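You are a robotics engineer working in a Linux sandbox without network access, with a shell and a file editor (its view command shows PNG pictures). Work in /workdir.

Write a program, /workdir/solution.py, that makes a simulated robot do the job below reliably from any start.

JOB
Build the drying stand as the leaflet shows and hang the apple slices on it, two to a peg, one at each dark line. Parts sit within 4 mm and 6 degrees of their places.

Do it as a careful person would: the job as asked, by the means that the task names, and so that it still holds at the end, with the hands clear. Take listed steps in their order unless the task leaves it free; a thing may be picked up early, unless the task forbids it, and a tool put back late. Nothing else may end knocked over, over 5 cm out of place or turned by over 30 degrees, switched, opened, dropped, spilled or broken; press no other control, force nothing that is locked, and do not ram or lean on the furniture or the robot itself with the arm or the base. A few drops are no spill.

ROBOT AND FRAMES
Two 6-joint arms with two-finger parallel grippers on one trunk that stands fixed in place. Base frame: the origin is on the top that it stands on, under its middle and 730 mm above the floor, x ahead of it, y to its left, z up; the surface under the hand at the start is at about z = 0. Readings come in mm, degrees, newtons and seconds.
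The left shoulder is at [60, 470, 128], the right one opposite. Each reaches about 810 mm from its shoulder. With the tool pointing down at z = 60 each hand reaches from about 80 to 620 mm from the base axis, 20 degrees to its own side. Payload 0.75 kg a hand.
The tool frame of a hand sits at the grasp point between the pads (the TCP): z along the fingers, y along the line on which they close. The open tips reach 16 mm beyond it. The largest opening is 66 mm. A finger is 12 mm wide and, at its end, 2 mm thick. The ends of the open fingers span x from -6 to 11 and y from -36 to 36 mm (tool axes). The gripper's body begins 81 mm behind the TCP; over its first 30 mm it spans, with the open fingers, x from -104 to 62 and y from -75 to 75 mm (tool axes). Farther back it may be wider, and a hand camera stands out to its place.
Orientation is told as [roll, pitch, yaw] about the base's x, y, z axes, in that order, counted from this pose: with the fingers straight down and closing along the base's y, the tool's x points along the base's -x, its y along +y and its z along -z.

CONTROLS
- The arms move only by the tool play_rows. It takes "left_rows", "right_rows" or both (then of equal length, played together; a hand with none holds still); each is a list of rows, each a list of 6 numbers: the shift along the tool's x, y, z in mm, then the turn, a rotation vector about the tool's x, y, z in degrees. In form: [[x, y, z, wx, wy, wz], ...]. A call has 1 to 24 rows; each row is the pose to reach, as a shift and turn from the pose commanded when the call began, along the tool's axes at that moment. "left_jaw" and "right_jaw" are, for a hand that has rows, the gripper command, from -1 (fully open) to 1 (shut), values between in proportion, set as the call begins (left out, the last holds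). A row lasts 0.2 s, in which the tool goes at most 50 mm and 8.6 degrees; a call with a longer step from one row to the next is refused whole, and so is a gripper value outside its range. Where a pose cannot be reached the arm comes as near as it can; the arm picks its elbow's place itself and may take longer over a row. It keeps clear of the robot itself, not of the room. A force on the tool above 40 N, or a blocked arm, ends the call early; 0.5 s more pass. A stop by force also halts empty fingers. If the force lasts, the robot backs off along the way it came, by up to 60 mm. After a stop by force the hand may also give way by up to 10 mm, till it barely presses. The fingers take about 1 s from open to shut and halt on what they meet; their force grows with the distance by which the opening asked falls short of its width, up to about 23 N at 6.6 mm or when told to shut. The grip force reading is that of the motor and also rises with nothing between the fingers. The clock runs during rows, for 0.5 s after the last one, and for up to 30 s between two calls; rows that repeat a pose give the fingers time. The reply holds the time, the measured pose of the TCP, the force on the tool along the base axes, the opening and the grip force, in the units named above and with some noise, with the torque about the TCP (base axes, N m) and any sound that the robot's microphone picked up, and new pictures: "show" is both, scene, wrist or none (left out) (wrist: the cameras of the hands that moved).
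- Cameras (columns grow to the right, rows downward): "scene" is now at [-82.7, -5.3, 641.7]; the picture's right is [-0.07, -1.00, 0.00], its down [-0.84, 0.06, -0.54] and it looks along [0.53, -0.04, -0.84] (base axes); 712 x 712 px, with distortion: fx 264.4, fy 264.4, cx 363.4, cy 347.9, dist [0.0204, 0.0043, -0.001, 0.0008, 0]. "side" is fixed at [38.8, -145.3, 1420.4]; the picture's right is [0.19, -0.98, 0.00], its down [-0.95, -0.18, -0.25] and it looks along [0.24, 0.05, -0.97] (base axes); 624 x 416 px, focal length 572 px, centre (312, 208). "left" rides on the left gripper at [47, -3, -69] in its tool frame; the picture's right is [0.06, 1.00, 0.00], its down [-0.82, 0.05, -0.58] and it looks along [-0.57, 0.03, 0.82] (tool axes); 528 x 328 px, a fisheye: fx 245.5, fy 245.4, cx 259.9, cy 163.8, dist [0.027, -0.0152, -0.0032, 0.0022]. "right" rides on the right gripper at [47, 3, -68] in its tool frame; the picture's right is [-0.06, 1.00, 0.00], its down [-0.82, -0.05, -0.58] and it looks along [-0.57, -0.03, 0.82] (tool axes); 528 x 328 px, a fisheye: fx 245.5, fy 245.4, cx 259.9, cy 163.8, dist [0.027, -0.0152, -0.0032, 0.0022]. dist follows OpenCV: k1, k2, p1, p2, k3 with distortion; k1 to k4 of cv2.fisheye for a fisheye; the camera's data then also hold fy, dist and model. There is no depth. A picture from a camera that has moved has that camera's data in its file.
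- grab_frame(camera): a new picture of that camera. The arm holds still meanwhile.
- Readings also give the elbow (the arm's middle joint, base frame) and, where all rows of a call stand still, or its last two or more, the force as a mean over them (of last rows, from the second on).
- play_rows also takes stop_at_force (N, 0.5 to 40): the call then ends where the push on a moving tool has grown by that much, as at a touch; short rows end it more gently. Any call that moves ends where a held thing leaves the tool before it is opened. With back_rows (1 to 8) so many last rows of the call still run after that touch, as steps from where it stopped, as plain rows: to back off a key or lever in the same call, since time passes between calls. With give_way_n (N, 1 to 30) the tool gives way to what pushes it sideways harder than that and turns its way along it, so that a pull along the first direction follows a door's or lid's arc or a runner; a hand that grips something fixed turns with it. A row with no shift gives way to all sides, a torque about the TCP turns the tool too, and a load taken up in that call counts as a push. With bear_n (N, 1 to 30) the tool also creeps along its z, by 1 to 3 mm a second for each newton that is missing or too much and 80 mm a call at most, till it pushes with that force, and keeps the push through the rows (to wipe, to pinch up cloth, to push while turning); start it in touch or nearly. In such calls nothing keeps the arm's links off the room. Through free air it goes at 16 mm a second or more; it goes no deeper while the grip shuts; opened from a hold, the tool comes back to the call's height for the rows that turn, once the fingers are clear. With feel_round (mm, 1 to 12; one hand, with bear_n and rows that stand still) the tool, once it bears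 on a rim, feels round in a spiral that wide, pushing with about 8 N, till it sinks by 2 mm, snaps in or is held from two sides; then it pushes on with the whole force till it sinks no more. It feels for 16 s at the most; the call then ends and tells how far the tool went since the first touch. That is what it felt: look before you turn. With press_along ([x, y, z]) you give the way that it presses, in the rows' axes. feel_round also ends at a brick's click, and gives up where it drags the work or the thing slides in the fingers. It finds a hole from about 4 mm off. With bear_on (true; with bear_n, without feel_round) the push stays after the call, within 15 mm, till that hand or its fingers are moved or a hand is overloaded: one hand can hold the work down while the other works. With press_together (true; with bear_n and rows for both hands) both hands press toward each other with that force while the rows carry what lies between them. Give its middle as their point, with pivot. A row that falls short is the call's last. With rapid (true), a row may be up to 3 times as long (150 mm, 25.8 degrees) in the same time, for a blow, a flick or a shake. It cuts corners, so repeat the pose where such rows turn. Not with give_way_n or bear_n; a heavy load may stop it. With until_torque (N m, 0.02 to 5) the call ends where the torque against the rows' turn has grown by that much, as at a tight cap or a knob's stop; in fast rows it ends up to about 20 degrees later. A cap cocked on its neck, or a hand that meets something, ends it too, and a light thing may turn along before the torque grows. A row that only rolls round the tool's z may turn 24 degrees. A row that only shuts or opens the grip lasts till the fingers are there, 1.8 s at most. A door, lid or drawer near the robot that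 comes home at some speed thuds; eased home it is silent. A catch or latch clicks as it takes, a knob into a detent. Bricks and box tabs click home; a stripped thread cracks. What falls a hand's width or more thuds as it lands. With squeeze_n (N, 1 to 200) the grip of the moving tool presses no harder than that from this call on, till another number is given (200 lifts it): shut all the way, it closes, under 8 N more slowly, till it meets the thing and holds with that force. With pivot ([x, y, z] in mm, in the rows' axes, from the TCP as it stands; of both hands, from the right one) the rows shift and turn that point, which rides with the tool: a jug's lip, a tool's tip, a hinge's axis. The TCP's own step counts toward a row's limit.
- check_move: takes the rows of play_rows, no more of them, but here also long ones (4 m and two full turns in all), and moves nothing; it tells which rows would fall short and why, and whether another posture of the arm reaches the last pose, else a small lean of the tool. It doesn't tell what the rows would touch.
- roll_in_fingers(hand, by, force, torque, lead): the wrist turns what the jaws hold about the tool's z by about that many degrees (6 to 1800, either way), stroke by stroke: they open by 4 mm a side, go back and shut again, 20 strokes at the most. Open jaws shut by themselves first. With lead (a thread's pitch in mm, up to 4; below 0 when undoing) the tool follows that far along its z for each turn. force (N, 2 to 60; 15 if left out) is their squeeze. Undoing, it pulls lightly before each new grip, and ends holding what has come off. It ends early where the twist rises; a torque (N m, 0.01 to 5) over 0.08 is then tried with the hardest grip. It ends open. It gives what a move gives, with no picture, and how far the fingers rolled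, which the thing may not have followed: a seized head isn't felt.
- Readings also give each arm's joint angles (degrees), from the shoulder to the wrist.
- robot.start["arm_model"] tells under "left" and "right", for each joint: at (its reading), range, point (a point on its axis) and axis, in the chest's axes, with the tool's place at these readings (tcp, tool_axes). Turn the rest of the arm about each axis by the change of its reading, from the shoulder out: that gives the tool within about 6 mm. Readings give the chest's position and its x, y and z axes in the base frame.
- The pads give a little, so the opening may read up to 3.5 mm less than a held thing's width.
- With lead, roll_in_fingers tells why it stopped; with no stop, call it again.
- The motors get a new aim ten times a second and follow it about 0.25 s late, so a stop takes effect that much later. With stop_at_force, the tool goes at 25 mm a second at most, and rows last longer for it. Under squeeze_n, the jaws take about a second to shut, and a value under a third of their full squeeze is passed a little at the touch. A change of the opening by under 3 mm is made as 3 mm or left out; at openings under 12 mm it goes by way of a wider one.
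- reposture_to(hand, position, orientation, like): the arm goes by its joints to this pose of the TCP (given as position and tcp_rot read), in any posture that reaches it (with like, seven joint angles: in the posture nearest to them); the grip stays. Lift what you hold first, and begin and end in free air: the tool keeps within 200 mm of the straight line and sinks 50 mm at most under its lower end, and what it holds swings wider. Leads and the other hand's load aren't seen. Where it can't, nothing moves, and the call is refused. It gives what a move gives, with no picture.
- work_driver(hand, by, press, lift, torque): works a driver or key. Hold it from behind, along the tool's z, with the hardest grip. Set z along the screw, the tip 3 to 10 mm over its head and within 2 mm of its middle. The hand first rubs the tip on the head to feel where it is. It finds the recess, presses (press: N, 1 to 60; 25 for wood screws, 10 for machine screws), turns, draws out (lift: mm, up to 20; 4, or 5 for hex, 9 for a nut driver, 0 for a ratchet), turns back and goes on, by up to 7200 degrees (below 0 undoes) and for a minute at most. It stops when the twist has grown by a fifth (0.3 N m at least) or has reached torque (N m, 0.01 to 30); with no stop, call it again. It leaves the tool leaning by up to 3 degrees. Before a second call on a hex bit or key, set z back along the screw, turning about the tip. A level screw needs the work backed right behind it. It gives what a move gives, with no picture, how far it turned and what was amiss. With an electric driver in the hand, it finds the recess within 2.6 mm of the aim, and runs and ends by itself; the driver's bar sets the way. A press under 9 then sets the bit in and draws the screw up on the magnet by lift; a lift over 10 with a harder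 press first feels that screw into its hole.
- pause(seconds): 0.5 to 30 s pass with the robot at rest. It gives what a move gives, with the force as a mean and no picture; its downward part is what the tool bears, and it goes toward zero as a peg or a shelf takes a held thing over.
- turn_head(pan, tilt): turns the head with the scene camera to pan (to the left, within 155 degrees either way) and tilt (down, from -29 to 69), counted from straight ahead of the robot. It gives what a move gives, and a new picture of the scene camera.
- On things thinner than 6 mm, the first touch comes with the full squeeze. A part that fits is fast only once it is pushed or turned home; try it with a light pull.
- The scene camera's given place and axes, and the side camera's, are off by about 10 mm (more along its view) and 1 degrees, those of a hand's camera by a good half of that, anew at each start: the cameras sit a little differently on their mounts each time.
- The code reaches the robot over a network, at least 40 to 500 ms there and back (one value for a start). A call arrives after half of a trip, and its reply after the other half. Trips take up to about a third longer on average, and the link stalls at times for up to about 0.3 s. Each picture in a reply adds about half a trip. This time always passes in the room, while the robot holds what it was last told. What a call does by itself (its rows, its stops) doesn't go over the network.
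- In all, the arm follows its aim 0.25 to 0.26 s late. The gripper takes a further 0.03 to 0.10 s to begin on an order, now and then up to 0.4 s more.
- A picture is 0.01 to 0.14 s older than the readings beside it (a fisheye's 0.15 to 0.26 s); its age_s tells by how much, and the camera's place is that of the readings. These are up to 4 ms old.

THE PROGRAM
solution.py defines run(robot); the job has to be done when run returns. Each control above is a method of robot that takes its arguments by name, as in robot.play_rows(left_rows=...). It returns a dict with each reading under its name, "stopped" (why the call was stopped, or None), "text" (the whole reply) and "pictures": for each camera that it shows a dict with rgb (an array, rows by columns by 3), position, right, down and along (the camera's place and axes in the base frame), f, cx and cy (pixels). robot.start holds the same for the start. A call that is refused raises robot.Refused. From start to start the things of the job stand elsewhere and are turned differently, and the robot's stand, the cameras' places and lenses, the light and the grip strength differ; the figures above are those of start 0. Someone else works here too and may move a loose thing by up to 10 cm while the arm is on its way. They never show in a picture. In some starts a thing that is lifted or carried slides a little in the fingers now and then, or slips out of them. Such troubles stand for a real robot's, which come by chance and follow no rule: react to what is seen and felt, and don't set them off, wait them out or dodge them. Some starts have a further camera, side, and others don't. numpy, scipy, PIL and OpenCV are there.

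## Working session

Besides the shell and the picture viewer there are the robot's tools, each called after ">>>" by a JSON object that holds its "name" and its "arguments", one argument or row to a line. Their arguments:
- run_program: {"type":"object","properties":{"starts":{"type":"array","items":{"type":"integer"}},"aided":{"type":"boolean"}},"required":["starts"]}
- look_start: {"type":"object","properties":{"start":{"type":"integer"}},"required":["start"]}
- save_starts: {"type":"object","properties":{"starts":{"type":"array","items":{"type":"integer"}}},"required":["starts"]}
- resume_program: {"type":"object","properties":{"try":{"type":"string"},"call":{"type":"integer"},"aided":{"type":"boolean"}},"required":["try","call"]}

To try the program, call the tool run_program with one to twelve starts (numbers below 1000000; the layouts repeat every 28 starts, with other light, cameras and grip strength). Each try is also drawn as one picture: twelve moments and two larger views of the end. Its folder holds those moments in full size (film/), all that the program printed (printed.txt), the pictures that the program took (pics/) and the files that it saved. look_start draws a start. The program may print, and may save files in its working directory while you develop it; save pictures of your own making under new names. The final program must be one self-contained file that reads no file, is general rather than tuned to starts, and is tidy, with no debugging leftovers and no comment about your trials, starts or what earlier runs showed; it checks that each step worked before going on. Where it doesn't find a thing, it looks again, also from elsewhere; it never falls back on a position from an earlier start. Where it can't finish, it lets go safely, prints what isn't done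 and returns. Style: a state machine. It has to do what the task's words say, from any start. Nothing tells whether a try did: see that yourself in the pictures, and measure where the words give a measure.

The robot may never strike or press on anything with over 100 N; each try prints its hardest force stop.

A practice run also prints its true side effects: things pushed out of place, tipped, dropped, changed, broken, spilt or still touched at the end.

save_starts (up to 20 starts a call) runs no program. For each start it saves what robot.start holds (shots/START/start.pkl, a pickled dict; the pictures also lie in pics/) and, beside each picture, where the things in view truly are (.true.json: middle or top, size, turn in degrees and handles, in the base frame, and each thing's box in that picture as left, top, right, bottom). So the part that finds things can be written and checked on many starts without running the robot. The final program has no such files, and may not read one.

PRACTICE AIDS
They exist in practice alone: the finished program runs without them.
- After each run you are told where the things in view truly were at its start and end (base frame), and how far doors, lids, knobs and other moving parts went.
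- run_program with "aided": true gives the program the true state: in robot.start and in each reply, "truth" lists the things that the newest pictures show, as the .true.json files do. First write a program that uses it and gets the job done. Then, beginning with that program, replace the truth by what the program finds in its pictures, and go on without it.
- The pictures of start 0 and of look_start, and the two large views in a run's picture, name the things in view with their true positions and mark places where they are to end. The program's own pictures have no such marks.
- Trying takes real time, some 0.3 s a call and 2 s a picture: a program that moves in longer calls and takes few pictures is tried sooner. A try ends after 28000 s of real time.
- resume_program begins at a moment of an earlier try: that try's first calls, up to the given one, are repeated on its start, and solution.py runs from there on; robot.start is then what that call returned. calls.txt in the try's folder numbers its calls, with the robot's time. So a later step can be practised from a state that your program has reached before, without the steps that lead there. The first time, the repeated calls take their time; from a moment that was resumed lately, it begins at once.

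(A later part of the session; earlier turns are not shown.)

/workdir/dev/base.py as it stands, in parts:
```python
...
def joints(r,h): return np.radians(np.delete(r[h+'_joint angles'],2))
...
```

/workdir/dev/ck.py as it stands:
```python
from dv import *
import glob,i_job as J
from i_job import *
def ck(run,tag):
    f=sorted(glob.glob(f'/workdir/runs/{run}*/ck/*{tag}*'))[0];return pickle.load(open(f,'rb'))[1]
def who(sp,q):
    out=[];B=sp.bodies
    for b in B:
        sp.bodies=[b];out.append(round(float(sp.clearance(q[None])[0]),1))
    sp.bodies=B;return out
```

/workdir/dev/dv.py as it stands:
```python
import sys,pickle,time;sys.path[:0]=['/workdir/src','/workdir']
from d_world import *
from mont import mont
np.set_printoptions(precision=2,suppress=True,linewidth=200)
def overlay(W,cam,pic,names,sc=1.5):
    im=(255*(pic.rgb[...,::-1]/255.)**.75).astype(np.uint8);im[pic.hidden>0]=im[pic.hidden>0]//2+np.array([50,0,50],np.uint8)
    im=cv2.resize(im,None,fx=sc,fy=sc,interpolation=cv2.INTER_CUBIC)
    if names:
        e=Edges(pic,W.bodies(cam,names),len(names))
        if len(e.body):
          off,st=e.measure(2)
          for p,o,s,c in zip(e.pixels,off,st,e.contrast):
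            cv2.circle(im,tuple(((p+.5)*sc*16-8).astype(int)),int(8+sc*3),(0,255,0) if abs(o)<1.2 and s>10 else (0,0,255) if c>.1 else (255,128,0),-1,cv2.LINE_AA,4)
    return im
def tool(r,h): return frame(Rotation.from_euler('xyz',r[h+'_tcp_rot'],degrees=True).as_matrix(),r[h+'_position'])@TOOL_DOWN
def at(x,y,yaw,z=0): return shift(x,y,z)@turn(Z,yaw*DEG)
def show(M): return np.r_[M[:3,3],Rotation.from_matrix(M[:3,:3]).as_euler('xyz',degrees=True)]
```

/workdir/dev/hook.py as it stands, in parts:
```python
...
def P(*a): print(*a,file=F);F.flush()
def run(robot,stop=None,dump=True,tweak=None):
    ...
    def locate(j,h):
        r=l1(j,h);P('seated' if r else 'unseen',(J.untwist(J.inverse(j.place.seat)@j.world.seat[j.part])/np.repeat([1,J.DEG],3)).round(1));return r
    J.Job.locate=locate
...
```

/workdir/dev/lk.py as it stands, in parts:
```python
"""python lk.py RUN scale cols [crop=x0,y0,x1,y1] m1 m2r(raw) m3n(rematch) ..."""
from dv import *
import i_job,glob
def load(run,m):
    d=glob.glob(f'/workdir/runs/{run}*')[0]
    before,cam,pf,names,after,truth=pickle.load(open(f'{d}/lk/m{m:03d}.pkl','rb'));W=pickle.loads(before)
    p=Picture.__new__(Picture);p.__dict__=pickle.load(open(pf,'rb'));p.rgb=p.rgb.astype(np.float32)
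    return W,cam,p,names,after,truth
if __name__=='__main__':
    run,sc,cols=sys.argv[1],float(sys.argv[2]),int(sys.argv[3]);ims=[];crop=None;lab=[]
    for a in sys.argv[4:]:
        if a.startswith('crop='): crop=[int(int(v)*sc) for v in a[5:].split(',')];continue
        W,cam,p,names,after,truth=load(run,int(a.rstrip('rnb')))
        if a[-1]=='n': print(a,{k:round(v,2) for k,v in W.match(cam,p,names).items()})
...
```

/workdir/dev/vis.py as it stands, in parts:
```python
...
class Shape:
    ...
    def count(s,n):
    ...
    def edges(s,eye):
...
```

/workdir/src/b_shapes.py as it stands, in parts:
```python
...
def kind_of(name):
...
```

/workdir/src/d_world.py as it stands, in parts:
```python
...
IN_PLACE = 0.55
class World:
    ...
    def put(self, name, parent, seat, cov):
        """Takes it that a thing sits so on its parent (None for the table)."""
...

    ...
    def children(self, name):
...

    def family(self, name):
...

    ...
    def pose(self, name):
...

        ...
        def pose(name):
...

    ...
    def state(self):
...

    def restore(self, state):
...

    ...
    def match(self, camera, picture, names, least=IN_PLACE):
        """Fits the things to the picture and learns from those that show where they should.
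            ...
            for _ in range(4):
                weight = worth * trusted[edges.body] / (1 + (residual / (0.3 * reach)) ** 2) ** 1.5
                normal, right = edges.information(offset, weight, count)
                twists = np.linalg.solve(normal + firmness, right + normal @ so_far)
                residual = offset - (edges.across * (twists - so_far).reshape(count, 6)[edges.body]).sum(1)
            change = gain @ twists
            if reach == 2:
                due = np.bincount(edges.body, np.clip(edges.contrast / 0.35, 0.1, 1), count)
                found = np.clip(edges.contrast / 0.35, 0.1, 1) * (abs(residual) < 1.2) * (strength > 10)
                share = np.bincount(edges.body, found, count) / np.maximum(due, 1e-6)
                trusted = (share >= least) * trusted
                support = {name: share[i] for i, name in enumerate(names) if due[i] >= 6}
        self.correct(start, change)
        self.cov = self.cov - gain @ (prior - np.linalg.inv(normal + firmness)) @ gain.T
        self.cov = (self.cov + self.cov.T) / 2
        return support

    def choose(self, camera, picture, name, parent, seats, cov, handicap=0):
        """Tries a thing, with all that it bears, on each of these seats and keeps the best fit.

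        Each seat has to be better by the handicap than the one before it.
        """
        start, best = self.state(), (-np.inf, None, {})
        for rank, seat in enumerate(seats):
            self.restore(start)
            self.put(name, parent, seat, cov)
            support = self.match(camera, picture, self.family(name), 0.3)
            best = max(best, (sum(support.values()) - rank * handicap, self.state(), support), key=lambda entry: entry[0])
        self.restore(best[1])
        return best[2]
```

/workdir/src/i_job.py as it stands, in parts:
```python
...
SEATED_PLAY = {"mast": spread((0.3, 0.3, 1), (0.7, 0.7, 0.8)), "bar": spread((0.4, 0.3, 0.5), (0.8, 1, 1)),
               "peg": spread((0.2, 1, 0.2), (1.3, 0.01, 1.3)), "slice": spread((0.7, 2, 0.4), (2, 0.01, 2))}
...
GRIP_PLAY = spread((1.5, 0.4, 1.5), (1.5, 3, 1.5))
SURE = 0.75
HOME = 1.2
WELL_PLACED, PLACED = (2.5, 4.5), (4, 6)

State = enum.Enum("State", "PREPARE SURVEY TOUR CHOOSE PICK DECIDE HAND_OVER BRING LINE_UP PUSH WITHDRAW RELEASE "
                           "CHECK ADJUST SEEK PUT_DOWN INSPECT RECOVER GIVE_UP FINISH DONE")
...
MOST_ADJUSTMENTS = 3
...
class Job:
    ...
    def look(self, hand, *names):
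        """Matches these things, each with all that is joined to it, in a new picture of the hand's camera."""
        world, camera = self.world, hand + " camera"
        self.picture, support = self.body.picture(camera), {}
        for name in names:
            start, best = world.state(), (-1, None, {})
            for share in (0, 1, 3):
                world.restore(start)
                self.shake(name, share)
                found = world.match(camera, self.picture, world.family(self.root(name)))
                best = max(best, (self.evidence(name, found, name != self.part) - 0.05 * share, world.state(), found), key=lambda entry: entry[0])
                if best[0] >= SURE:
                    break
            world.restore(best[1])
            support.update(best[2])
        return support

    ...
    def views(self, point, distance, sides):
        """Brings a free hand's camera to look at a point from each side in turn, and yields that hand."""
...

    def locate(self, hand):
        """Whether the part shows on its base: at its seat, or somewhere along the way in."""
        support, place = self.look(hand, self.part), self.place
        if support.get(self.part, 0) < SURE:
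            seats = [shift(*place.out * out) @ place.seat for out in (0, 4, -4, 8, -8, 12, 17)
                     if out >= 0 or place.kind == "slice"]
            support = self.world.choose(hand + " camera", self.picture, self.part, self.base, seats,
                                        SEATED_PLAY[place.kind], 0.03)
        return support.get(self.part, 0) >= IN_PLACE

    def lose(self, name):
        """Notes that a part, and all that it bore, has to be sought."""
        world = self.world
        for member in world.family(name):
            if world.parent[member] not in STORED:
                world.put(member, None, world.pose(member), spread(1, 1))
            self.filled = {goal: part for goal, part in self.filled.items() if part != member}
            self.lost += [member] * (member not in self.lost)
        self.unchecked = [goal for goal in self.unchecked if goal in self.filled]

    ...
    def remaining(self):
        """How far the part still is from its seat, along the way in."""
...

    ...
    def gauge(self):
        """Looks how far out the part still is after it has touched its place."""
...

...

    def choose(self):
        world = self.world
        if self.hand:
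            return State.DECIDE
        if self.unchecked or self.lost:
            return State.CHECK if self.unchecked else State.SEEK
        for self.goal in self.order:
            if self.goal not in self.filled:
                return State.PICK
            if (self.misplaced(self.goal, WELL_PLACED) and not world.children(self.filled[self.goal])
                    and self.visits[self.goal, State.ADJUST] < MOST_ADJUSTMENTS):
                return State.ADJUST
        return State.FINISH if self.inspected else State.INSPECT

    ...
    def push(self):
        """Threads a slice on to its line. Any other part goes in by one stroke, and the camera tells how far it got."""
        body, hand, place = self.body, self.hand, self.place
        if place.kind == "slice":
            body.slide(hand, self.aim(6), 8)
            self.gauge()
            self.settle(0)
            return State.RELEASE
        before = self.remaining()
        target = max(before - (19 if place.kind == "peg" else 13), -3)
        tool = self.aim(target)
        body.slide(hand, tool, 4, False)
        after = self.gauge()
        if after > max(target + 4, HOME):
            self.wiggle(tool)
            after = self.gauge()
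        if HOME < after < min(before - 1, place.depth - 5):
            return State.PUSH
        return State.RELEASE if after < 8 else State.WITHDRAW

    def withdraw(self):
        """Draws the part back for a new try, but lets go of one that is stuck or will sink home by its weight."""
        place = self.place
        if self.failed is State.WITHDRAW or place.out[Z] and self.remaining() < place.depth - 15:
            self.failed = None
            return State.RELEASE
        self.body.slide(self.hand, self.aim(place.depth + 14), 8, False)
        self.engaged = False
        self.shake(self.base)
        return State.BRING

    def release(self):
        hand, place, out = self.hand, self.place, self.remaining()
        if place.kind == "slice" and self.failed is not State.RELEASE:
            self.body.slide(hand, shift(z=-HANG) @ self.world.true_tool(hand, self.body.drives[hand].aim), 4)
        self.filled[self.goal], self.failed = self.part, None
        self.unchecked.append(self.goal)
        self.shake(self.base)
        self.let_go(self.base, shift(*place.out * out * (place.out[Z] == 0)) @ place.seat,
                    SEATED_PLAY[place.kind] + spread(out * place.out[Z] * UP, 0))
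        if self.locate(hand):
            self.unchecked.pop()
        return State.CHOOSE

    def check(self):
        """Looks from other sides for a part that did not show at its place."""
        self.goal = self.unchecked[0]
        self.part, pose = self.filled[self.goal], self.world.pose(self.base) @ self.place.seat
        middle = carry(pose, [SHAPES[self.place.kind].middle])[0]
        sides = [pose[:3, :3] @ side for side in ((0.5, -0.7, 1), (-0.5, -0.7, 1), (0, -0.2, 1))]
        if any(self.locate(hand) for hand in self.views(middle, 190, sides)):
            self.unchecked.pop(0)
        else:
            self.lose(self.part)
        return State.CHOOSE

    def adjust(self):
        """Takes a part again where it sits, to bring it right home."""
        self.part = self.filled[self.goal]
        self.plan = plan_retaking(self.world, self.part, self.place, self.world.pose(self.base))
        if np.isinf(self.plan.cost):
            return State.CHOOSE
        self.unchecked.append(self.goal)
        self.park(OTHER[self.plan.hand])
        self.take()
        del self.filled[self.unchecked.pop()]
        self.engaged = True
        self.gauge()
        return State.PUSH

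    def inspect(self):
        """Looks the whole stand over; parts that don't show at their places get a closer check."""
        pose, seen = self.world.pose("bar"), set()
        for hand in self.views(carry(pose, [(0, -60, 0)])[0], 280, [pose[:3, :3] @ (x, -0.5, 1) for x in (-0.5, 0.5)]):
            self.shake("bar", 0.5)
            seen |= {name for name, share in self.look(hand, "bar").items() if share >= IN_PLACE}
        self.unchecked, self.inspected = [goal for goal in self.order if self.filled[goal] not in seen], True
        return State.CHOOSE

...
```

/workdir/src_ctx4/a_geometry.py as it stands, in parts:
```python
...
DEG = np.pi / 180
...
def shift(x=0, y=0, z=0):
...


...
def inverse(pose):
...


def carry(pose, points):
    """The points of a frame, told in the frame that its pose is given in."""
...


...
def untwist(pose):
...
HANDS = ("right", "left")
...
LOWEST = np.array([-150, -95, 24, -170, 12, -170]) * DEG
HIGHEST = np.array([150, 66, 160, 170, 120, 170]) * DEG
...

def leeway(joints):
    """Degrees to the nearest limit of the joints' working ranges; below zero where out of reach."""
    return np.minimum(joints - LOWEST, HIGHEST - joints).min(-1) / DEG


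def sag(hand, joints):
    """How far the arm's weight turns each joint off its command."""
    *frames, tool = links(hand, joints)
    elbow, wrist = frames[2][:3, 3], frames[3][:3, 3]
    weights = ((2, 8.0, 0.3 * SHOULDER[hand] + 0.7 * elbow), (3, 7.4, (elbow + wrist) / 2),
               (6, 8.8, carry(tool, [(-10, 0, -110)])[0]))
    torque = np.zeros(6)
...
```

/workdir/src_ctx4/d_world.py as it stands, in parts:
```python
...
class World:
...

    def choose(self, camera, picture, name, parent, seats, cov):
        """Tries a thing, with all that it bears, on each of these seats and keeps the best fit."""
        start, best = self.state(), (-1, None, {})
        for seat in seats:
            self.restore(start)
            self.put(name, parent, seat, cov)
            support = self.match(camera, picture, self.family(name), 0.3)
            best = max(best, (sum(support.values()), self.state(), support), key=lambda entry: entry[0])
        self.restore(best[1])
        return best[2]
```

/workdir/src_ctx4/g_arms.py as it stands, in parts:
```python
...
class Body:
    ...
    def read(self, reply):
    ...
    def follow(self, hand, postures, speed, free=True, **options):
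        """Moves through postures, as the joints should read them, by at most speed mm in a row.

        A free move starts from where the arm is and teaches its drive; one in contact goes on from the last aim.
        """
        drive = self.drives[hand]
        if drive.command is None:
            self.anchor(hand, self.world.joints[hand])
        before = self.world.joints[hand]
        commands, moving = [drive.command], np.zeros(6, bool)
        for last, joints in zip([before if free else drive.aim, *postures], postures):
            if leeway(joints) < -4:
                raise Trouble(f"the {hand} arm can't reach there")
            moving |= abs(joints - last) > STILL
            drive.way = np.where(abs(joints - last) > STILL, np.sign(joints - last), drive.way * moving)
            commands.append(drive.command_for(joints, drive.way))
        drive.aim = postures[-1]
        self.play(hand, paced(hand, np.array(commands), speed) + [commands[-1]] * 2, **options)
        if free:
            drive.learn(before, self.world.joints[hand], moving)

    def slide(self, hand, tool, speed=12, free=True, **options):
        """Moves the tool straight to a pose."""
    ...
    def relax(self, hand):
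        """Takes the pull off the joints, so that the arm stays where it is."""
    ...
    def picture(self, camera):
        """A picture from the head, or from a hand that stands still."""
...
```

```bash
cd /workdir
sed -n '/== c165 /,/CHECK/p' runs/021_start0/log.txt | grep -v "moved" | cut -c1-150 | tail -62; cd dev; python - <<'E'
from ck import *
import glob
for f in sorted(glob.glob('/workdir/runs/021_start0/ck/*')):
    n=int(f.split('/')[-1][:4])
    if 178<n<246:
        j=pickle.load(open(f,'rb'))[1]
        print(f.split('/')[-1],round(j.plan.cost,1),(j.world.joints['left']/DEG).round(0), show(j.world.pose('foot'))[[0,1,5]])
E
```

```text
push [ -0.8 -10.6  -1.5   1.7  -1.8  -3.2]
   m143 c196 l foot:0.94 mast:0.91 bar:0.90 p2:0.44 p3:0.60
   m144 c196 l p1:0.97
     [ -0.2 -11.    0.2   3.1   3.6  -3.5] [-9.2, 15.7, -0.6]
   m145 c199 l foot:0.93 mast:0.92 bar:0.92 p2:0.91 p3:0.78
   m146 c199 l p1:0.97
     [ 0.1 -8.6  0.3  4.6  3.  -4.8] [6.3, -5.7, 3.0]
== c199 t452 real471 PUSH peg1 hole 3 left
push [ 0.1 -8.6  0.3  4.6  3.  -4.8]
Trouble in PUSH: the left arm can't reach there
== c199 t452 real471 RECOVER peg1 hole 3 left
== c203 t459 real480 WITHDRAW peg1 hole 3 left
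== c204 t462 real485 BRING peg1 hole 3 left
   m147 c206 l foot:0.92 mast:0.91 bar:0.94 p2:0.71 p3:0.84
   m148 c206 l p1:0.94
== c206 t464 real488 LINE_UP peg1 hole 3 left
   m149 c208 l foot:0.89 mast:0.93 bar:0.94 p2:0.63 p3:0.92
   m150 c208 l p1:0.93
   m151 c213 l foot:0.89 mast:0.93 bar:0.96 p2:0.74 p3:0.94
   m152 c213 l p1:0.90
== c213 t473 real499 PUSH peg1 hole 3 left
push [ -0.2 -26.5  -0.1  -0.2   0.2  -0.2]
   m153 c215 l foot:0.91 mast:0.84 bar:0.95 p2:0.59 p3:0.92
   m154 c215 l p1:0.94
     [ -5.3 -22.9  -3.2   2.1   1.1  -2.3] [-7.3, 14.6, 0.2]
   m155 c217 l foot:0.86 mast:0.92 bar:0.94 p2:0.67 p3:0.90
   m156 c217 l p1:0.88
     [ -8.3 -23.   -3.5   2.1   1.8  -2.9] [4.1, -3.1, 0.2]
== c217 t486 real518 WITHDRAW peg1 hole 3 left
== c218 t488 real521 BRING peg1 hole 3 left
   m157 c220 l foot:0.90 mast:0.97 bar:0.91 p2:0.69 p3:0.95
   m158 c220 l p1:0.96
== c220 t491 real524 LINE_UP peg1 hole 3 left
   m159 c222 l foot:0.91 mast:0.86 bar:0.95 p2:0.69 p3:0.92
   m160 c222 l p1:0.94
   m161 c233 l foot:0.91 mast:0.92 bar:0.95 p2:0.69 p3:0.92
   m162 c233 l p1:0.92
== c234 t510 real544 PUSH peg1 hole 3 left
push [  0.3 -25.7  -0.1  -0.1  -0.1  -0.1]
   m163 c236 l foot:0.95 mast:0.94 bar:0.92 p2:0.83 p3:0.92
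   m164 c236 l p1:0.91
     [ -2.7 -22.7  -0.8   3.5   1.7   0.2] [-3.8, 8.2, 1.4]
   m165 c238 l foot:0.91 mast:0.92 bar:0.84 p2:0.97 p3:0.91
   m166 c238 l p1:0.28
   m167 c238 l p1:0.92
     [  1.5 -22.2   0.6   9.    0.8  -6.2] [-0.1, 1.8, -4.1]
== c238 t522 real564 WITHDRAW peg1 hole 3 left
Trouble in WITHDRAW: the left arm can't reach there
== c238 t522 real564 RECOVER peg1 hole 3 left
== c242 t529 real573 WITHDRAW peg1 hole 3 left
== c242 t529 real573 RELEASE peg1 hole 3 left
   m168 c246 l foot:0.93 mast:0.87 bar:0.93 p1:0.02 p2:0.95 p3:0.92
   m169 c246 l foot:0.93 mast:0.86 bar:0.93 p1:0.00 p2:0.95 p3:0.92
   m170 c246 l foot:0.93 mast:0.93 bar:0.93 p1:0.01 p2:0.95 p3:0.92
   m171 c246 l p1:0.03
   m172 c246 l p1:0.01
   m173 c246 l p1:0.01
   m174 c246 l p1:0.04
   m175 c246 l p1:0.07
unseen [0. 0. 0. 0. 0. 0.]
== c246 t536 real580 CHOOSE peg1 hole 3 None
== c246 t536 real580 CHECK peg1 hole 3 None
0179_BRING_398.3.pkl 2.9 [-68.  16. 113.  66.  45.  79.] [ 499.94 -127.5   179.2 ]
0179_DECIDE_398.3.pkl 5.1 [-68.  16. 113.  66.  45.  79.] [ 499.94 -127.5   179.2 ]
0183_LINE_UP_416.4.pkl 2.9 [ -51.   40.   58.  -19.   36. -111.] [ 500.19 -128.46  178.76]
0189_PUSH_424.7.pkl 2.9 [ -52.   44.   51.  -17.   39. -114.] [ 500.22 -128.65  178.75]
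0194_PUSH_438.3.pkl 2.9 [ -54.   49.   43.  -13.   42. -118.] [ 500.06 -129.33  178.67]
0199_PUSH_452.2.pkl 2.9 [ -56.   51.   37.   -3.   45. -127.] [ 499.95 -131.26  179.19]
0199_RECOVER_452.2.pkl 2.9 [ -56.   51.   37.   -3.   45. -127.] [ 499.95 -131.26  179.19]
0203_WITHDRAW_458.6.pkl 2.9 [ -56.   51.   37.   -3.   44. -127.] [ 499.95 -131.26  179.19]
0204_BRING_461.6.pkl 2.9 [ -56.   47.   42.    3.   49. -135.] [ 499.95 -131.26  179.19]
0206_LINE_UP_463.9.pkl 2.9 [ -56.   45.   46.    3.   47. -134.] [ 500.09 -131.12  179.29]
0213_PUSH_473.4.pkl 2.9 [ -55.   47.   43.    0.   47. -131.] [ 500.14 -131.03  179.29]
0217_WITHDRAW_485.5.pkl 2.9 [ -56.   53.   30.    2.   53. -133.] [ 500.48 -132.    179.2 ]
0218_BRING_488.4.pkl 2.9 [ -56.   50.   36.    5.   55. -138.] [ 500.48 -132.    179.2 ]
0220_LINE_UP_490.7.pkl 2.9 [ -56.   48.   40.    6.   53. -138.] [ 500.11 -131.48  179.31]
0234_PUSH_510.0.pkl 2.9 [ -57.   48.   41.    6.   49. -138.] [ 500.23 -131.5   179.31]
0238_RECOVER_522.1.pkl 2.9 [ -58.   56.   26.    7.   57. -139.] [ 499.75 -138.18 -179.35]
0238_WITHDRAW_522.1.pkl 2.9 [ -58.   56.   26.    7.   57. -139.] [ 499.75 -138.18 -179.35]
0242_RELEASE_528.9.pkl 2.9 [ -58.   56.   26.    7.   57. -138.] [ 499.75 -138.18 -179.35]
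0242_WITHDRAW_528.9.pkl 2.9 [ -58.   56.   26.    7.   57. -138.] [ 499.75 -138.18 -179.35]
```

```bash
cd /workdir/dev; python - <<'E'
from ck import *
import glob
for f in sorted(glob.glob('/workdir/runs/021_start4/ck/*')):
    n=int(f.split('/')[-1][:4])
    if 260<n<526 and ('CHOOSE' in f or 'RELEASE' in f):
        j=pickle.load(open(f,'rb'))[1];W=j.world
        o=lambda g:(untwist(inverse(PLACES[g].seat)@W.seat[j.filled[g]])/np.repeat([1,DEG],3)).round(1)
        print(f.split('/')[-1][:9],j.goal[0]+j.goal[-1],'mast',o('socket')[[3]],'bar',o('fork')[[3,4,5]],'p2',o('hole 2')[[1,3,5]],*[g[0]+g[-1]+str(o(g)[[1,3,5]]) for g in j.filled if 'line' in g])
E
sed -n '/== c505 .*ADJUST/,/CHECK/p' ../runs/021_start4/log.txt | grep -v "moved" | cut -c1-150 | head -24
```

```text
0264_RELE h1 mast [-0.] bar [ 0.6 -0.2 -1.8] p2 [-0.9  2.1  0.1]
0268_CHOO h1 mast [-0.1] bar [ 0.7 -0.1 -1.7] p2 [-0.9  2.   0.6]
0290_RELE i2 mast [-0.1] bar [ 0.7 -0.1 -1.9] p2 [-0.7  1.8  0.5]
0295_CHOO i2 mast [-0.1] bar [ 1.6 -0.2 -0.7] p2 [-0.5  2.4  0.7] i2[1.  0.4 0. ]
0317_RELE i4 mast [-0.] bar [ 1.9 -0.1 -0.7] p2 [-0.5  2.1  0.7] i2[ 1.   0.3 -0. ]
0322_CHOO i4 mast [0.] bar [ 1.7  0.  -0.7] p2 [-0.5  2.1  0.7] i2[ 1.   0.3 -0. ] i4[0.3 0.1 0.3]
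0345_RELE i1 mast [-0.] bar [ 2.   0.  -0.7] p2 [-0.5  2.4  0.5] i2[ 1.2 -0.2  0.8] i4[ 0.5 -0.9  0.4]
0350_CHOO i1 mast [0.] bar [ 1.9 -0.1 -0.3] p2 [-0.4  2.4  0.5] i2[1.7 0.9 0.9] i4[-0.3 -1.  -0.4] i1[0.8 0.  0.5]
0372_RELE i3 mast [-0.1] bar [ 1.9  0.6 -0. ] p2 [-0.4  2.4  0.5] i2[1.7 0.8 0.8] i4[-0.3 -1.  -0.4] i1[ 0.8 -0.1  0.5]
0377_CHOO i3 mast [-0.1] bar [2.1 0.9 0.1] p2 [-0.4  2.4  0.5] i2[1.6 0.8 0.8] i4[-0.  -0.5 -1.1] i1[ 0.8 -0.1  0.5] i3[-0.2  1.4  0.9]
0399_RELE o2 mast [-0.1] bar [2.2 0.5 0.1] p2 [-1.1  2.4  1.3] i2[2.2 0.4 0.7] i4[ 0.4 -0.5 -1. ] i1[-0.2 -0.1  0.7] i3[-0.2  1.5  0.9]
0404_CHOO o2 mast [1.1] bar [2.5 0.4 0.5] p2 [-1.7  3.1  1.3] i2[ 1.5 -1.2 -0.2] i4[ 0.4 -0.5 -1. ] i1[-0.2 -0.1  0.7] i3[-0.2  1.5  0.9] o2[ 1.  -0.2  0.2]
0421_RELE i2 mast [0.6] bar [ 1.7  0.5 -0.1] p2 [-0.8 -2.1 -3.1] i4[ 1.2  0.8 -1.1] i1[-0.2 -0.2  0.7] i3[-0.5 -0.1  0.3] o2[-0.5  0.7 -0.2]
0426_CHOO i2 mast [0.7] bar [2.2 0.  0.6] p2 [-1.1  2.  -1.1] i4[ 0.9  0.3 -0.3] i1[ 0.7  1.1 -1.5] i3[-1.2  0.4 -0.6] o2[ 0.4  0.9 -3.8] i2[-2.5  2.1 -4.3]
0440_RELE i2 mast [1.] bar [2.1 0.3 0.5] p2 [-1.   2.3 -1.2] i4[ 0.2 -0.3 -0.6] i1[ 0.7  1.  -1.7] i3[-1.2 -0.7  0. ] o2[-0.9  0.9 -8.2]
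0445_CHOO i2 mast [0.9] bar [2.4 0.1 0.6] p2 [-1.   2.4 -1.2] i4[ 1.   0.3 -0.6] i1[ 0.7  1.  -1.7] i3[-1.2  0.3  0.1] o2[-1.3  0.4 -8.2] i2[ 0.6 -0.   0.7]
0459_RELE i3 mast [1.2] bar [2.1 0.5 0.4] p2 [-1.   2.5 -1.2] i4[ 1.3  0.1 -0.1] i1[ 0.7  0.9 -1.7] o2[-1.3  0.3 -8.3] i2[ 0.6 -0.1  0.7]
0464_CHOO i3 mast [1.1] bar [2.3 0.7 0.4] p2 [-0.9  2.6 -1.2] i4[ 1.4  0.6 -0.2] i1[ 0.7  0.9 -1.7] o2[-1.3  0.3 -8.3] i2[ 0.6 -0.2  0.7] i3[ 0.5 -0.4  0.1]
0480_RELE i4 mast [1.1] bar [2.2 0.7 0.3] p2 [-0.8  3.3 -1.4] i1[ 0.7  1.  -1.6] o2[-1.3  0.  -8.3] i2[ 0.1 -1.5  0.2] i3[-0.  -2.2  1.4]
0485_CHOO i4 mast [1.2] bar [2.1 0.7 0.1] p2 [-1.6  4.  -1.9] i1[ 0.7  1.  -1.6] o2[-1.3  0.  -8.3] i2[ 1.5 -0.9 -0.8] i3[-0.1 -2.5  0.9] i4[-0.9  0.5  0.5]
0500_RELE o2 mast [1.] bar [ 2.7 -0.3 -0.1] p2 [-0.7  3.5 -0.3] i1[ 0.8  1.  -1.6] i2[ 1.3 -0.5  0.6] i3[ 0.4 -0.4  0.5] i4[-0.8  0.3  0.4]
0505_CHOO o2 mast [1.3] bar [ 2.3 -0.6  0.2] p2 [-2.   3.2 -0.3] i1[ 0.8  1.  -1.6] i2[ 2.2 -1.  -0.5] i3[ 0.4 -0.3  0.5] i4[-0.8  0.3  0.4] o2[ 2.  -1.3 -0.3]
0520_RELE i2 mast [1.1] bar [2.  1.7 0.4] p2 [-1.7 -5.4 -4.3] i1[ 0.8  1.  -1.6] i3[ 0.4 -0.6 -1. ] i4[-3.5 -2.5 -3. ] o2[-0.1  2.2 -0.3]
0525_CHOO i2 mast [1.] bar [2.  0.1 0.3] p2 [-1.7 -5.5 -4.3] i1[-2.1 -0.6 -1.9] i3[-1.9 -2.  -3.9] i4[-4.8 -0.4 -1.7] o2[-0.1  2.3 -0.3] i2[0. 0. 0.]
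== c505 t995 real1108 ADJUST slice6 inner line of peg 2 None
   m310 c508 r foot:0.84 bar:0.86 p1:0.84 s4:0.69 s6:0.81 p2:0.96 s1:0.88 p3:0.92 s0:0.95
   m311 c508 r foot:0.84 bar:0.88 p1:0.81 s4:0.77 s6:0.81 p2:0.95 s1:0.77 p3:0.94 s0:0.95
   m312 c508 r foot:0.84 bar:0.88 p1:0.79 s4:0.81 s6:0.81 p2:0.91 s1:0.78 p3:0.94 s0:0.88
   m313 c510 r foot:0.94 bar:0.90 p1:0.75 s4:0.70 s6:0.80 p2:1.00 s1:0.75 p3:0.98 s0:0.94
   m314 c510 r foot:0.94 bar:0.90 p1:0.77 s4:0.76 s6:0.77 p2:0.97 s1:0.78 p3:0.97 s0:0.91
   m315 c510 r foot:0.91 bar:0.92 p1:0.83 s4:0.70 s6:0.76 p2:0.97 s1:0.76 p3:0.98 s0:0.89
   m316 c516 r foot:0.97 bar:0.85 p1:0.87 s6:0.74 p2:1.00 s1:0.93 p3:0.96 s0:0.89
   m317 c516 r s4:0.63
   m318 c516 r s4:0.11
   m319 c516 r s4:0.78
     [  4.9  -2.2 -14.5  -0.6  -5.4  -0.6] [1.4, 2.7, 1.3]
== c516 t1013 real1130 PUSH slice4 inner line of peg 2 right
push [  4.9  -2.2 -14.5  -0.6  -5.4  -0.6]
   m320 c518 r foot:0.92 bar:0.93 p1:0.08 s6:0.78 p2:0.87 s1:1.00 p3:0.92 s0:0.89
   m321 c518 r foot:0.92 bar:0.93 s5:0.14 p1:0.05 s6:0.78 p2:0.87 s1:1.00 p3:0.91 s0:0.91
   m322 c518 r foot:0.90 bar:0.93 s5:0.00 p1:0.87 s6:0.79 p2:0.87 s1:1.00 p3:0.91 s0:0.88
   m323 c518 r s4:0.84
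     [ 1.8 -4.1 -6.   6.8 -2.5  3.1] [-5.0, -4.0, -3.7]
== c520 t1021 real1146 RELEASE slice4 inner line of peg 2 right
   m324 c525 r foot:1.00 bar:0.99 s5:1.00 p1:0.04 s4:0.00 s6:0.12 p2:0.61 s1:0.86 p3:0.87 s0:0.84
   m325 c525 r foot:0.99 bar:0.98 s5:1.00 p1:0.03 s4:0.00 s6:0.08 p2:0.74 s1:0.87 p3:0.87 s0:0.90
   m326 c525 r foot:0.94 bar:0.95 p0:0.00 s5:0.04 p1:0.00 s4:0.00 s6:0.70 p2:0.13 s1:0.84 p3:0.93 s0:0.87
   m327 c525 r s4:0.00
```

```bash
cd /workdir/dev; python lk.py 021_start4 1.5 2 crop=90,0,440,328 313r 313 317r 317 && python -c "
from PIL import Image;print(Image.open('/workdir/v/a.png').size)"
```

```text
(1050, 984)
```

View /workdir/v/a.png

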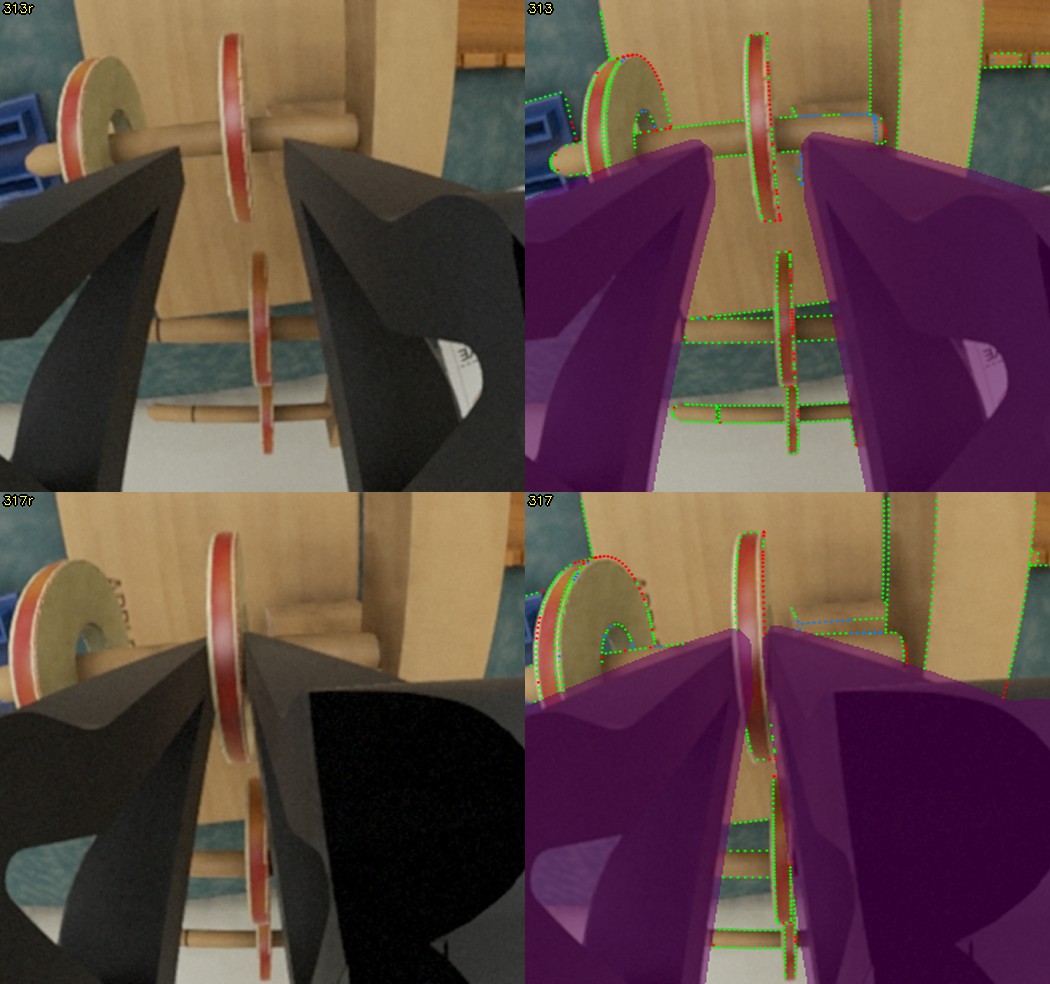

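```bash
cd /workdir/dev; sed -n '/== c[0-9]* .*LINE_UP bar/,/PICK bar hole/p' ../runs/021_start16/log.txt | grep -v "moved" | cut -c1-120 | head -44; python - <<'E'
from ck import *
import glob
for run in ('021_start1','021_start16','021_start4'):
  out=[]
  for f in sorted(glob.glob(f'/workdir/runs/{run}/ck/*')):
    if 'DECIDE' in f or 'RELEASE' in f:
        j=pickle.load(open(f,'rb'))[1]
        if 'slice' in j.part and j.hand:
            p=j.world.seat[j.part][:3,3]
            g=j.plan.grip
            if 'DECIDE' in f: p0=inverse(g.pose)[:3,3];out.append('|')
            out.append('%.1f,%.1f'%tuple((p-p0)[[0,2]]))
  print(run,*out[:24])
E
```

```text
== c67 t156 real143 LINE_UP bar fork left
   m79 c69 l foot:1.00 mast:0.99
   m80 c69 l bar:0.99
   m81 c73 l foot:1.00 mast:0.83
   m82 c73 l bar:0.98
== c75 t169 real157 PUSH bar fork left
push [-0.2  0.6 32.5  0.1  0.  -0. ]
   m83 c77 l foot:1.00 mast:0.91
   m84 c77 l bar:0.98
     [ 0.3 -0.2 22.4 -1.2  0.1 -0.2] [0.1, -1.2, 1.2]
== c77 t173 real162 PUSH bar fork left
push [ 0.3 -0.2 22.4 -1.2  0.1 -0.2]
   m85 c79 l foot:1.00 mast:0.77
   m86 c79 l bar:0.96
     [-0.1 -0.2 11.4 -0.4  0.   0.1] [-0.9, 5.6, -2.4]
== c79 t176 real166 PUSH bar fork left
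push [-0.1 -0.2 11.4 -0.4  0.   0.1]
   m87 c81 l foot:1.00 mast:0.87
   m88 c81 l bar:0.99
     [ 0.4 -0.2  2.7 -0.9 -0.6 -0.2] [0.7, 0.2, 3.2]
   m89 c85 l foot:1.00 mast:0.85
   m90 c85 l bar:0.98
     [-0.2 -0.1  0.9 -0.4  0.3  0. ] [-2.7, 9.1, -2.4]
== c85 t196 real191 RELEASE bar fork left
   m91 c89 l foot:0.99 mast:0.92 bar:0.63
   m92 c89 l foot:0.99 mast:0.92 bar:0.63
   m93 c89 l foot:0.99 mast:0.91 bar:0.63
   m94 c89 l bar:0.65
   m95 c89 l bar:0.65
   m96 c89 l bar:0.66
   m97 c89 l bar:0.77
   m98 c89 l bar:0.55
seated [-0.   0.1 11.4 -0.5 -4.2  0.5]
== c89 t204 real199 CHOOSE bar fork None
== c89 t204 real199 ADJUST bar fork None
   m99 c95 r foot:0.99 mast:0.89 bar:0.72
   m100 c95 r foot:0.99 mast:0.91 bar:0.71
   m101 c95 r foot:0.99 mast:0.91 bar:0.73
   m102 c97 r foot:0.98 mast:0.95 bar:0.52
   m103 c97 r foot:0.97 mast:0.17 bar:0.98
   m104 c104 r foot:0.99 mast:0.90
   m105 c104 r bar:0.98
     [-1.5 -1.6  5.4  0.1 -0.1  0.6] [-1.8, -0.8, 0.6]
== c104 t239 real225 PUSH bar fork right
021_start1 | -0.5,0.2 -0.9,0.2 | -0.5,1.3 -1.3,1.5 | 0.3,0.9 -0.2,0.6 | -0.4,1.7 -1.0,1.8 | -1.5,0.2 -3.1,3.0 | 0.5,1.7 0.4,1.0 | -1.2,0.7 -1.7,1.1 | 0.2,1.5 -0.4,2.4
021_start16 | -0.6,-1.3 -0.8,-1.3 | 0.8,0.6 1.3,0.9 | 0.2,-0.2 -0.0,0.9 | 0.6,-0.2 0.4,0.3 -1.9,1.7 | 0.4,0.4 0.1,0.9 | 0.9,2.5 1.0,1.9 | 0.9,0.8 0.4,1.5 | 0.1,-0.5
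021_start4 | -0.8,-0.1 -1.2,0.0 | -0.3,0.7 -0.2,1.4 | -1.0,-0.2 -1.4,2.0 | -2.2,2.6 -1.8,2.3 | 0.6,-0.2 0.6,1.0 -5.4,7.9 -0.2,1.6 -0.9,0.9 -0.1,0.1 -1.3,-0.1 -5.3,14.0
```

```bash
cd /workdir/dev; python lk.py 021_start16 1 2 89 91r 91 103
```

```text
(no output)
```

View /workdir/v/a.png

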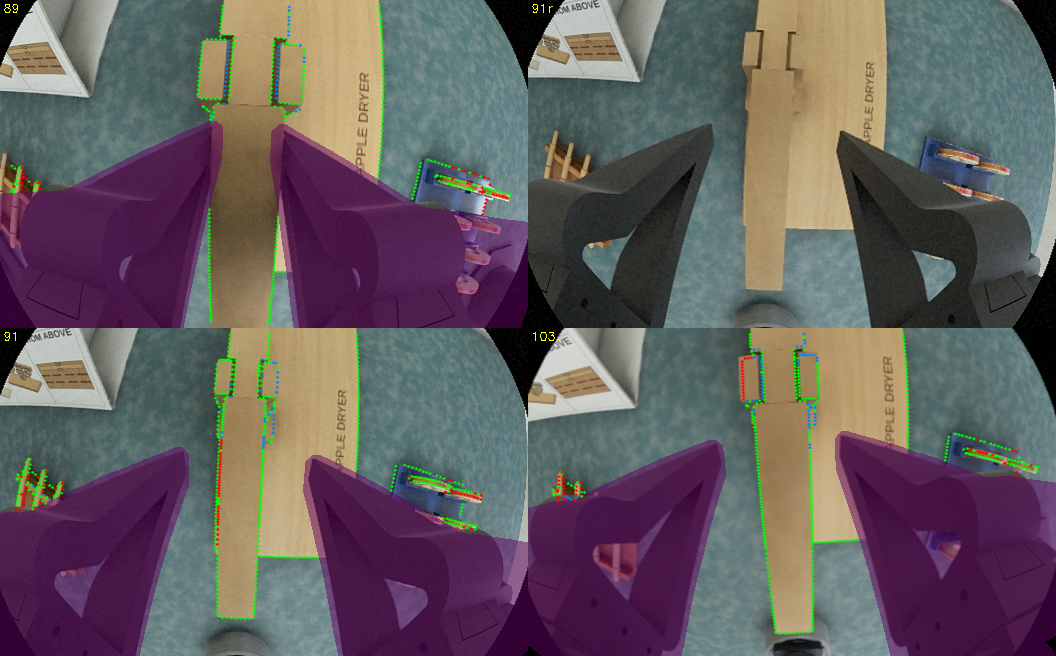

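```bash
cd /workdir; python - <<'E'
def sub(p,*pairs):
    s=open(p).read()
    for a,b in pairs:
        if isinstance(a,tuple): a=s[s.index(a[0]):s.index(a[1],s.index(a[0]))]
        assert s.count(a)==1,(p,a,s.count(a))
        s=s.replace(a,b)
    open(p,'w').write(s)
open('dev/ed.py','w').write('''def sub(p,*pairs):
    p='/workdir/src/'+p if '/' not in p else p
    s=open(p).read()
    for a,b in pairs:
        if isinstance(a,tuple): a=s[s.index(a[0]):s.index(a[1],s.index(a[0])) if a[1] else None]
        assert s.count(a)==1,(p,a,s.count(a))
        s=s.replace(a,b)
    open(p,'w').write(s)
''')
sub('src/a_geometry.py',(('def leeway','def sag'),'''def leeway(joints):
    """Degrees to the nearest limit of the joints' working ranges; below zero where out of reach.

    Near full stretch a degree of the elbow gains little reach, and so counts less.
    """
    room = np.minimum(joints - LOWEST, HIGHEST - joints) / DEG
    room[..., 2] *= np.clip(0.25 + room[..., 2] / 80, 0.4, 1)
    return room.min(-1)


'''))
sub('src/g_arms.py',("            if leeway(joints) < -4:","            if leeway(joints) < min(-2.5, leeway(last) - 0.5):"))
sub('src/d_world.py',("                found = np.clip(edges.contrast / 0.35, 0.1, 1) * (abs(residual) < 1.2) * (strength > 10)\n",
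"""                close = abs(residual) < np.maximum(1.2, 0.55 * picture.focal[0] / edges.range)
                found = np.clip(edges.contrast / 0.35, 0.1, 1) * close * (strength > 10)
"""),
(('    def choose(self',"        self.restore(best[1])"),'''    def choose(self, camera, picture, name, parent, seats, cov):
        """Tries a thing, with all that it bears, on each of these seats and keeps the best fit."""
        start, best = self.state(), (-1, None, {})
        for seat in seats:
            self.restore(start)
            self.put(name, parent, seat, cov)
            support = self.match(camera, picture, self.family(name), 0.3)
            best = max(best, (sum(support.values()), self.state(), support), key=lambda entry: entry[0])
'''))
sub('src/i_job.py',
("SURE = 0.75\n","SURE, CERTAIN = 0.75, 0.85\n"),
("WELL_PLACED, PLACED = (2.5, 4.5), (4, 6)","WELL_PLACED, PLACED = (3, 5), (4, 6)"),
("            for share in (0, 1, 3):\n","            for share in (0, 1) if kind_of(name) == \"slice\" and world.parent[name] in HANDS else (0, 1, 3):\n"),
("- 0.05 * share,","- 0.06 * share,"),
(("    def locate(self","    def lose(self"),'''    def locate(self, hand):
        """The support for the part on its base: at its seat or, if that fits clearly better, along the way in."""
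        world, place = self.world, self.place
        support = self.look(hand, self.part).get(self.part, 0)
        if support < CERTAIN and not world.children(self.part):
            start = world.state()
            seats = [shift(*place.out * out) @ place.seat for out in (-9, -4, 4, 8, 12, 17) if out > 0 or place.kind == "slice"]
            other = world.choose(hand + " camera", self.picture, self.part, self.base, seats, SEATED_PLAY[place.kind])
            if other.get(self.part, 0) > min(CERTAIN, max(support + 0.25, IN_PLACE)) and other[self.part] > support + 0.1:
                return other[self.part]
            world.restore(start)
        return support

'''),
(("        for self.goal in self.order:","        return State.FINISH if"),'''        for self.goal in self.order:
            if self.goal not in self.filled:
                return State.PICK
'''),
(("    def withdraw(self","    def release"),'''    def withdraw(self):
        """Draws the part straight back for a new try, but lets go of one that is well in and will stay or sink home."""
        body, hand, place, out = self.body, self.hand, self.place, self.remaining()
        if out < place.depth - 13 and (place.out[Z] or self.failed is State.WITHDRAW):
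            self.failed = None
            return State.RELEASE
        self.engaged = out < place.depth - 13
        way = self.world.pose(self.base)[:3, :3] @ place.out * max(place.depth + 14 - out, 14)
        body.relax(hand)
        body.slide(hand, shift(*way) @ self.world.pose(hand), 8, False)
        self.engaged = False
        self.gauge()
        return State.DECIDE

'''),
("""        if self.locate(hand):
            self.unchecked.pop()
""","""        if self.locate(hand) >= IN_PLACE and not self.misplaced(self.goal, WELL_PLACED):
            self.unchecked.pop()
"""),
(("    def check(self","    def adjust"),'''    def check(self):
        """Looks from other sides at a part that did not show at its place."""
        world, self.goal = self.world, self.unchecked[0]
        self.part, pose = self.filled[self.goal], world.pose(self.base) @ self.place.seat
        middle, sightings = carry(pose, [SHAPES[self.place.kind].middle])[0], []
        sides = [pose[:3, :3] @ side for side in ((0.8, -0.5, 1), (-0.8, -0.5, 1), (0, -0.2, 1))]
        for hand in self.views(middle, 190, sides):
            world.put(self.part, self.base, self.place.seat, SEATED_PLAY[self.place.kind] * 2)
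            support = self.locate(hand)
            if support >= IN_PLACE:
                sightings.append((support, self.misplaced(self.goal, WELL_PLACED), world.seat[self.part]))
                if support >= CERTAIN and not sightings[-1][1]:
                    break
        self.unchecked.pop(0)
        if not sightings:
            self.lose(self.part)
            return State.CHOOSE
        _, misplaced, seat = max(sightings, key=lambda sighting: sighting[0] - 0.08 * sighting[1])
        world.put(self.part, self.base, seat, SEATED_PLAY[self.place.kind])
        mendable = not world.children(self.part) and self.visits[self.goal, State.ADJUST] < MOST_ADJUSTMENTS
        return State.ADJUST if misplaced and mendable else State.CHOOSE

'''),
("        self.part = self.filled[self.goal]\n        self.plan = plan_retaking","        self.plan = plan_retaking"),
("        self.unchecked, self.inspected = [goal for goal in self.order if self.filled[goal] not in seen], True\n",
 "        self.unchecked = [goal for goal in self.order if self.filled[goal] not in seen or self.misplaced(goal, WELL_PLACED)]\n        self.inspected = True\n"),
("        return State.RELEASE if after < 8 else State.WITHDRAW","        return State.RELEASE if after < 9 else State.WITHDRAW"),
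)
sub('dev/hook.py',("P('seated' if r else 'unseen',","P('seated' if r>=J.IN_PLACE else 'unseen',"))
E
cd dev; (python dry.py $(seq 0 13) > d1.txt & python dry.py $(seq 14 27) > d2.txt; wait); cat d1.txt d2.txt | cut -c1-90
```

```text
 0 [ 497. -120.  180.] 801 L>15 R1 | R17 R9 L6 L4 | R0 R/5 R0 R/3 | R0 R/8 R0 R5 | 35s
 1 [ 461. -122.  -97.] 808 R3 R1 | L3 L7 L>17 L>17 | R1 R0 R0 R0 | R0 R0 R0 R0 | 7s
 2 [ 476. -133. -176.] 687 R1 R2 | R14 R10 L5 L6 | R1 R/3 R0 R2 | R0 R/3 R0 R2 | 6s
 3 [ 479. -190.    3.] 720 R2 R1 | R5 R10 L>17 L>17 | R3 R2 R1 R0 | R0 R0 R0 R0 | 6s
 4 [ 467. -132.   -2.] 722 L18 R4 | R3 R3 R4 R7 | R0 R0 R0 R0 | R0 R0 R0 R0 | 6s
 5 [ 413. -188. -179.] 765 R2 R0 | R8 R9 L5 L4 | R1 R1 R0 R0 | R0 R0 R0 R0 | 6s
 6 [ 444. -126.  -84.] 857 R4 R1 | L3 L7 L>17 L>17 | R0 R0 R0 R0 | R0 R0 R0 R0 | 7s
 7 [ 392. -165.  166.] 758 L>18 R0 | R8 R9 L4 L3 | R0 R0 R0 R0 | R0 R0 R0 R0 | 6s
 8 [ 533. -207. -167.] 797 R1 R2 | R11 R13 L>17 L>17 | R3 R2 R1 R0 | R0 R2 R0 R0 | 6s
 9 [ 455. -136.  -95.] 856 R4 R3 | L3 L9 L>17 L>17 | R0 R0 R0 R0 | R0 R0 R0 R0 | 7s
10 [441. -90. -94.] 834 R5 R3 | L3 L3 L>17 L>17 | R0 R0 R0 R0 | R0 R0 R0 R0 | 7s
11 [ 423. -174.  179.] 670 R2 R0 | R11 R6 L5 L4 | R3 R/5 R2 R2 | R0 R/3 R0 R0 | 6s
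12 [ 315. -176.  -88.] 690 R0 R0 | L3 R4 R7 L>17 | R5 R3 R3 R3 | R1 R0 R0 R0 | 7s
13 [ 353. -129.   86.] 773 L5 R4 | L10 L12 L>17 L>18 | R0 R0 R0 R0 | R0 R0 R0 R0 | 7s
14 [ 397. -158.  104.] 759 R11 R0 | L5 L13 L>18 L>18 | R0 R1 R0 R1 | R0 R1 R0 R1 | 35s
15 [ 552. -181. -173.] 842 R2 R1 | R17 R13 L>17 L12 | R0 R/6 R0 R2 | R0 R/8 R0 R2 | 5s
16 [342. -53.   0.] 628 L10 L4 | L>17 L16 L13 L15 | R0 R2 R1 R0 | R0 R4 R0 R0 | 7s
17 [ 363. -134.  -96.] 754 L6 R0 | L3 L4 R10 L>17 | R0 R0 R0 R0 | R0 R0 R0 R0 | 7s
18 [ 460. -133.  -90.] 831 R4 R1 | L3 R9 L>17 L>17 | R1 R0 R0 R0 | R0 R0 R0 R0 | 7s
19 [ 528. -124.   -2.] 756 L>17 R4 | R4 R7 R10 R13 | R0 R7 R0 R2 | R0 R1 R0 R0 | 5s
20 [ 392. -114.   96.] 809 R0 R0 | L6 L12 L>18 L>18 | R0 R2 R0 R2 | R0 R2 R0 R2 | 6s
21 [ 441. -151.  -87.] 822 R2 R2 | L3 R10 R12 L>17 | R0 R0 R0 R0 | R0 R0 R0 R0 | 6s
22 [ 434. -222.    8.] 732 R15 R0 | R5 R6 R12 L>17 | R5 R3 R2 R1 | R1 R1 R0 R0 | 5s
23 [ 403. -136.   87.] 746 R0 R5 | L9 R9 L>17 L>18 | R0 R0 R0 R0 | R0 R0 R0 R0 | 6s
24 [ 429. -169.  174.] 674 R1 R0 | R17 R9 L5 L4 | R4 R/5 R2 R2 | R1 R/4 R0 R0 | 6s
25 [ 568. -225. -171.] 852 R2 R3 | R12 R8 R11 L>17 | R0 R/4 R0 R2 | R0 R/5 R0 R2 | 5s
26 [ 558. -209. -163.] 836 R2 R3 | R10 R7 R12 L>17 | R0 R/4 R0 R1 | R0 R/4 R0 R1 | 5s
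27 [307. -44. -90.] 705 L3 R1 | L7 L10 L12 L14 | R3 R2 R1 R1 | R0 R0 R0 R0 | 8s
```

```bash
cd /workdir/dev; python - <<'E'
from ed import sub
sub('a_geometry.py',(("    room = np.minimum(joints - LOWEST","def sag"),'''    above, below = (joints - LOWEST) / DEG, (HIGHEST - joints) / DEG
    above[..., 2] *= np.clip(0.25 + above[..., 2] / 80, 0.4, 1)
    return np.minimum(above, below).min(-1)


'''))
E
sed -n '/== c253 .*SEEK/,/RECOVER/p' ../runs/021_start0/log.txt | grep " m[0-9]" | awk '{print $1,$2,$3}' | uniq -f1 | tr '\n' ';'
```

```text
m200 c257 r;m203 c260 r;m206 c263 r;
```

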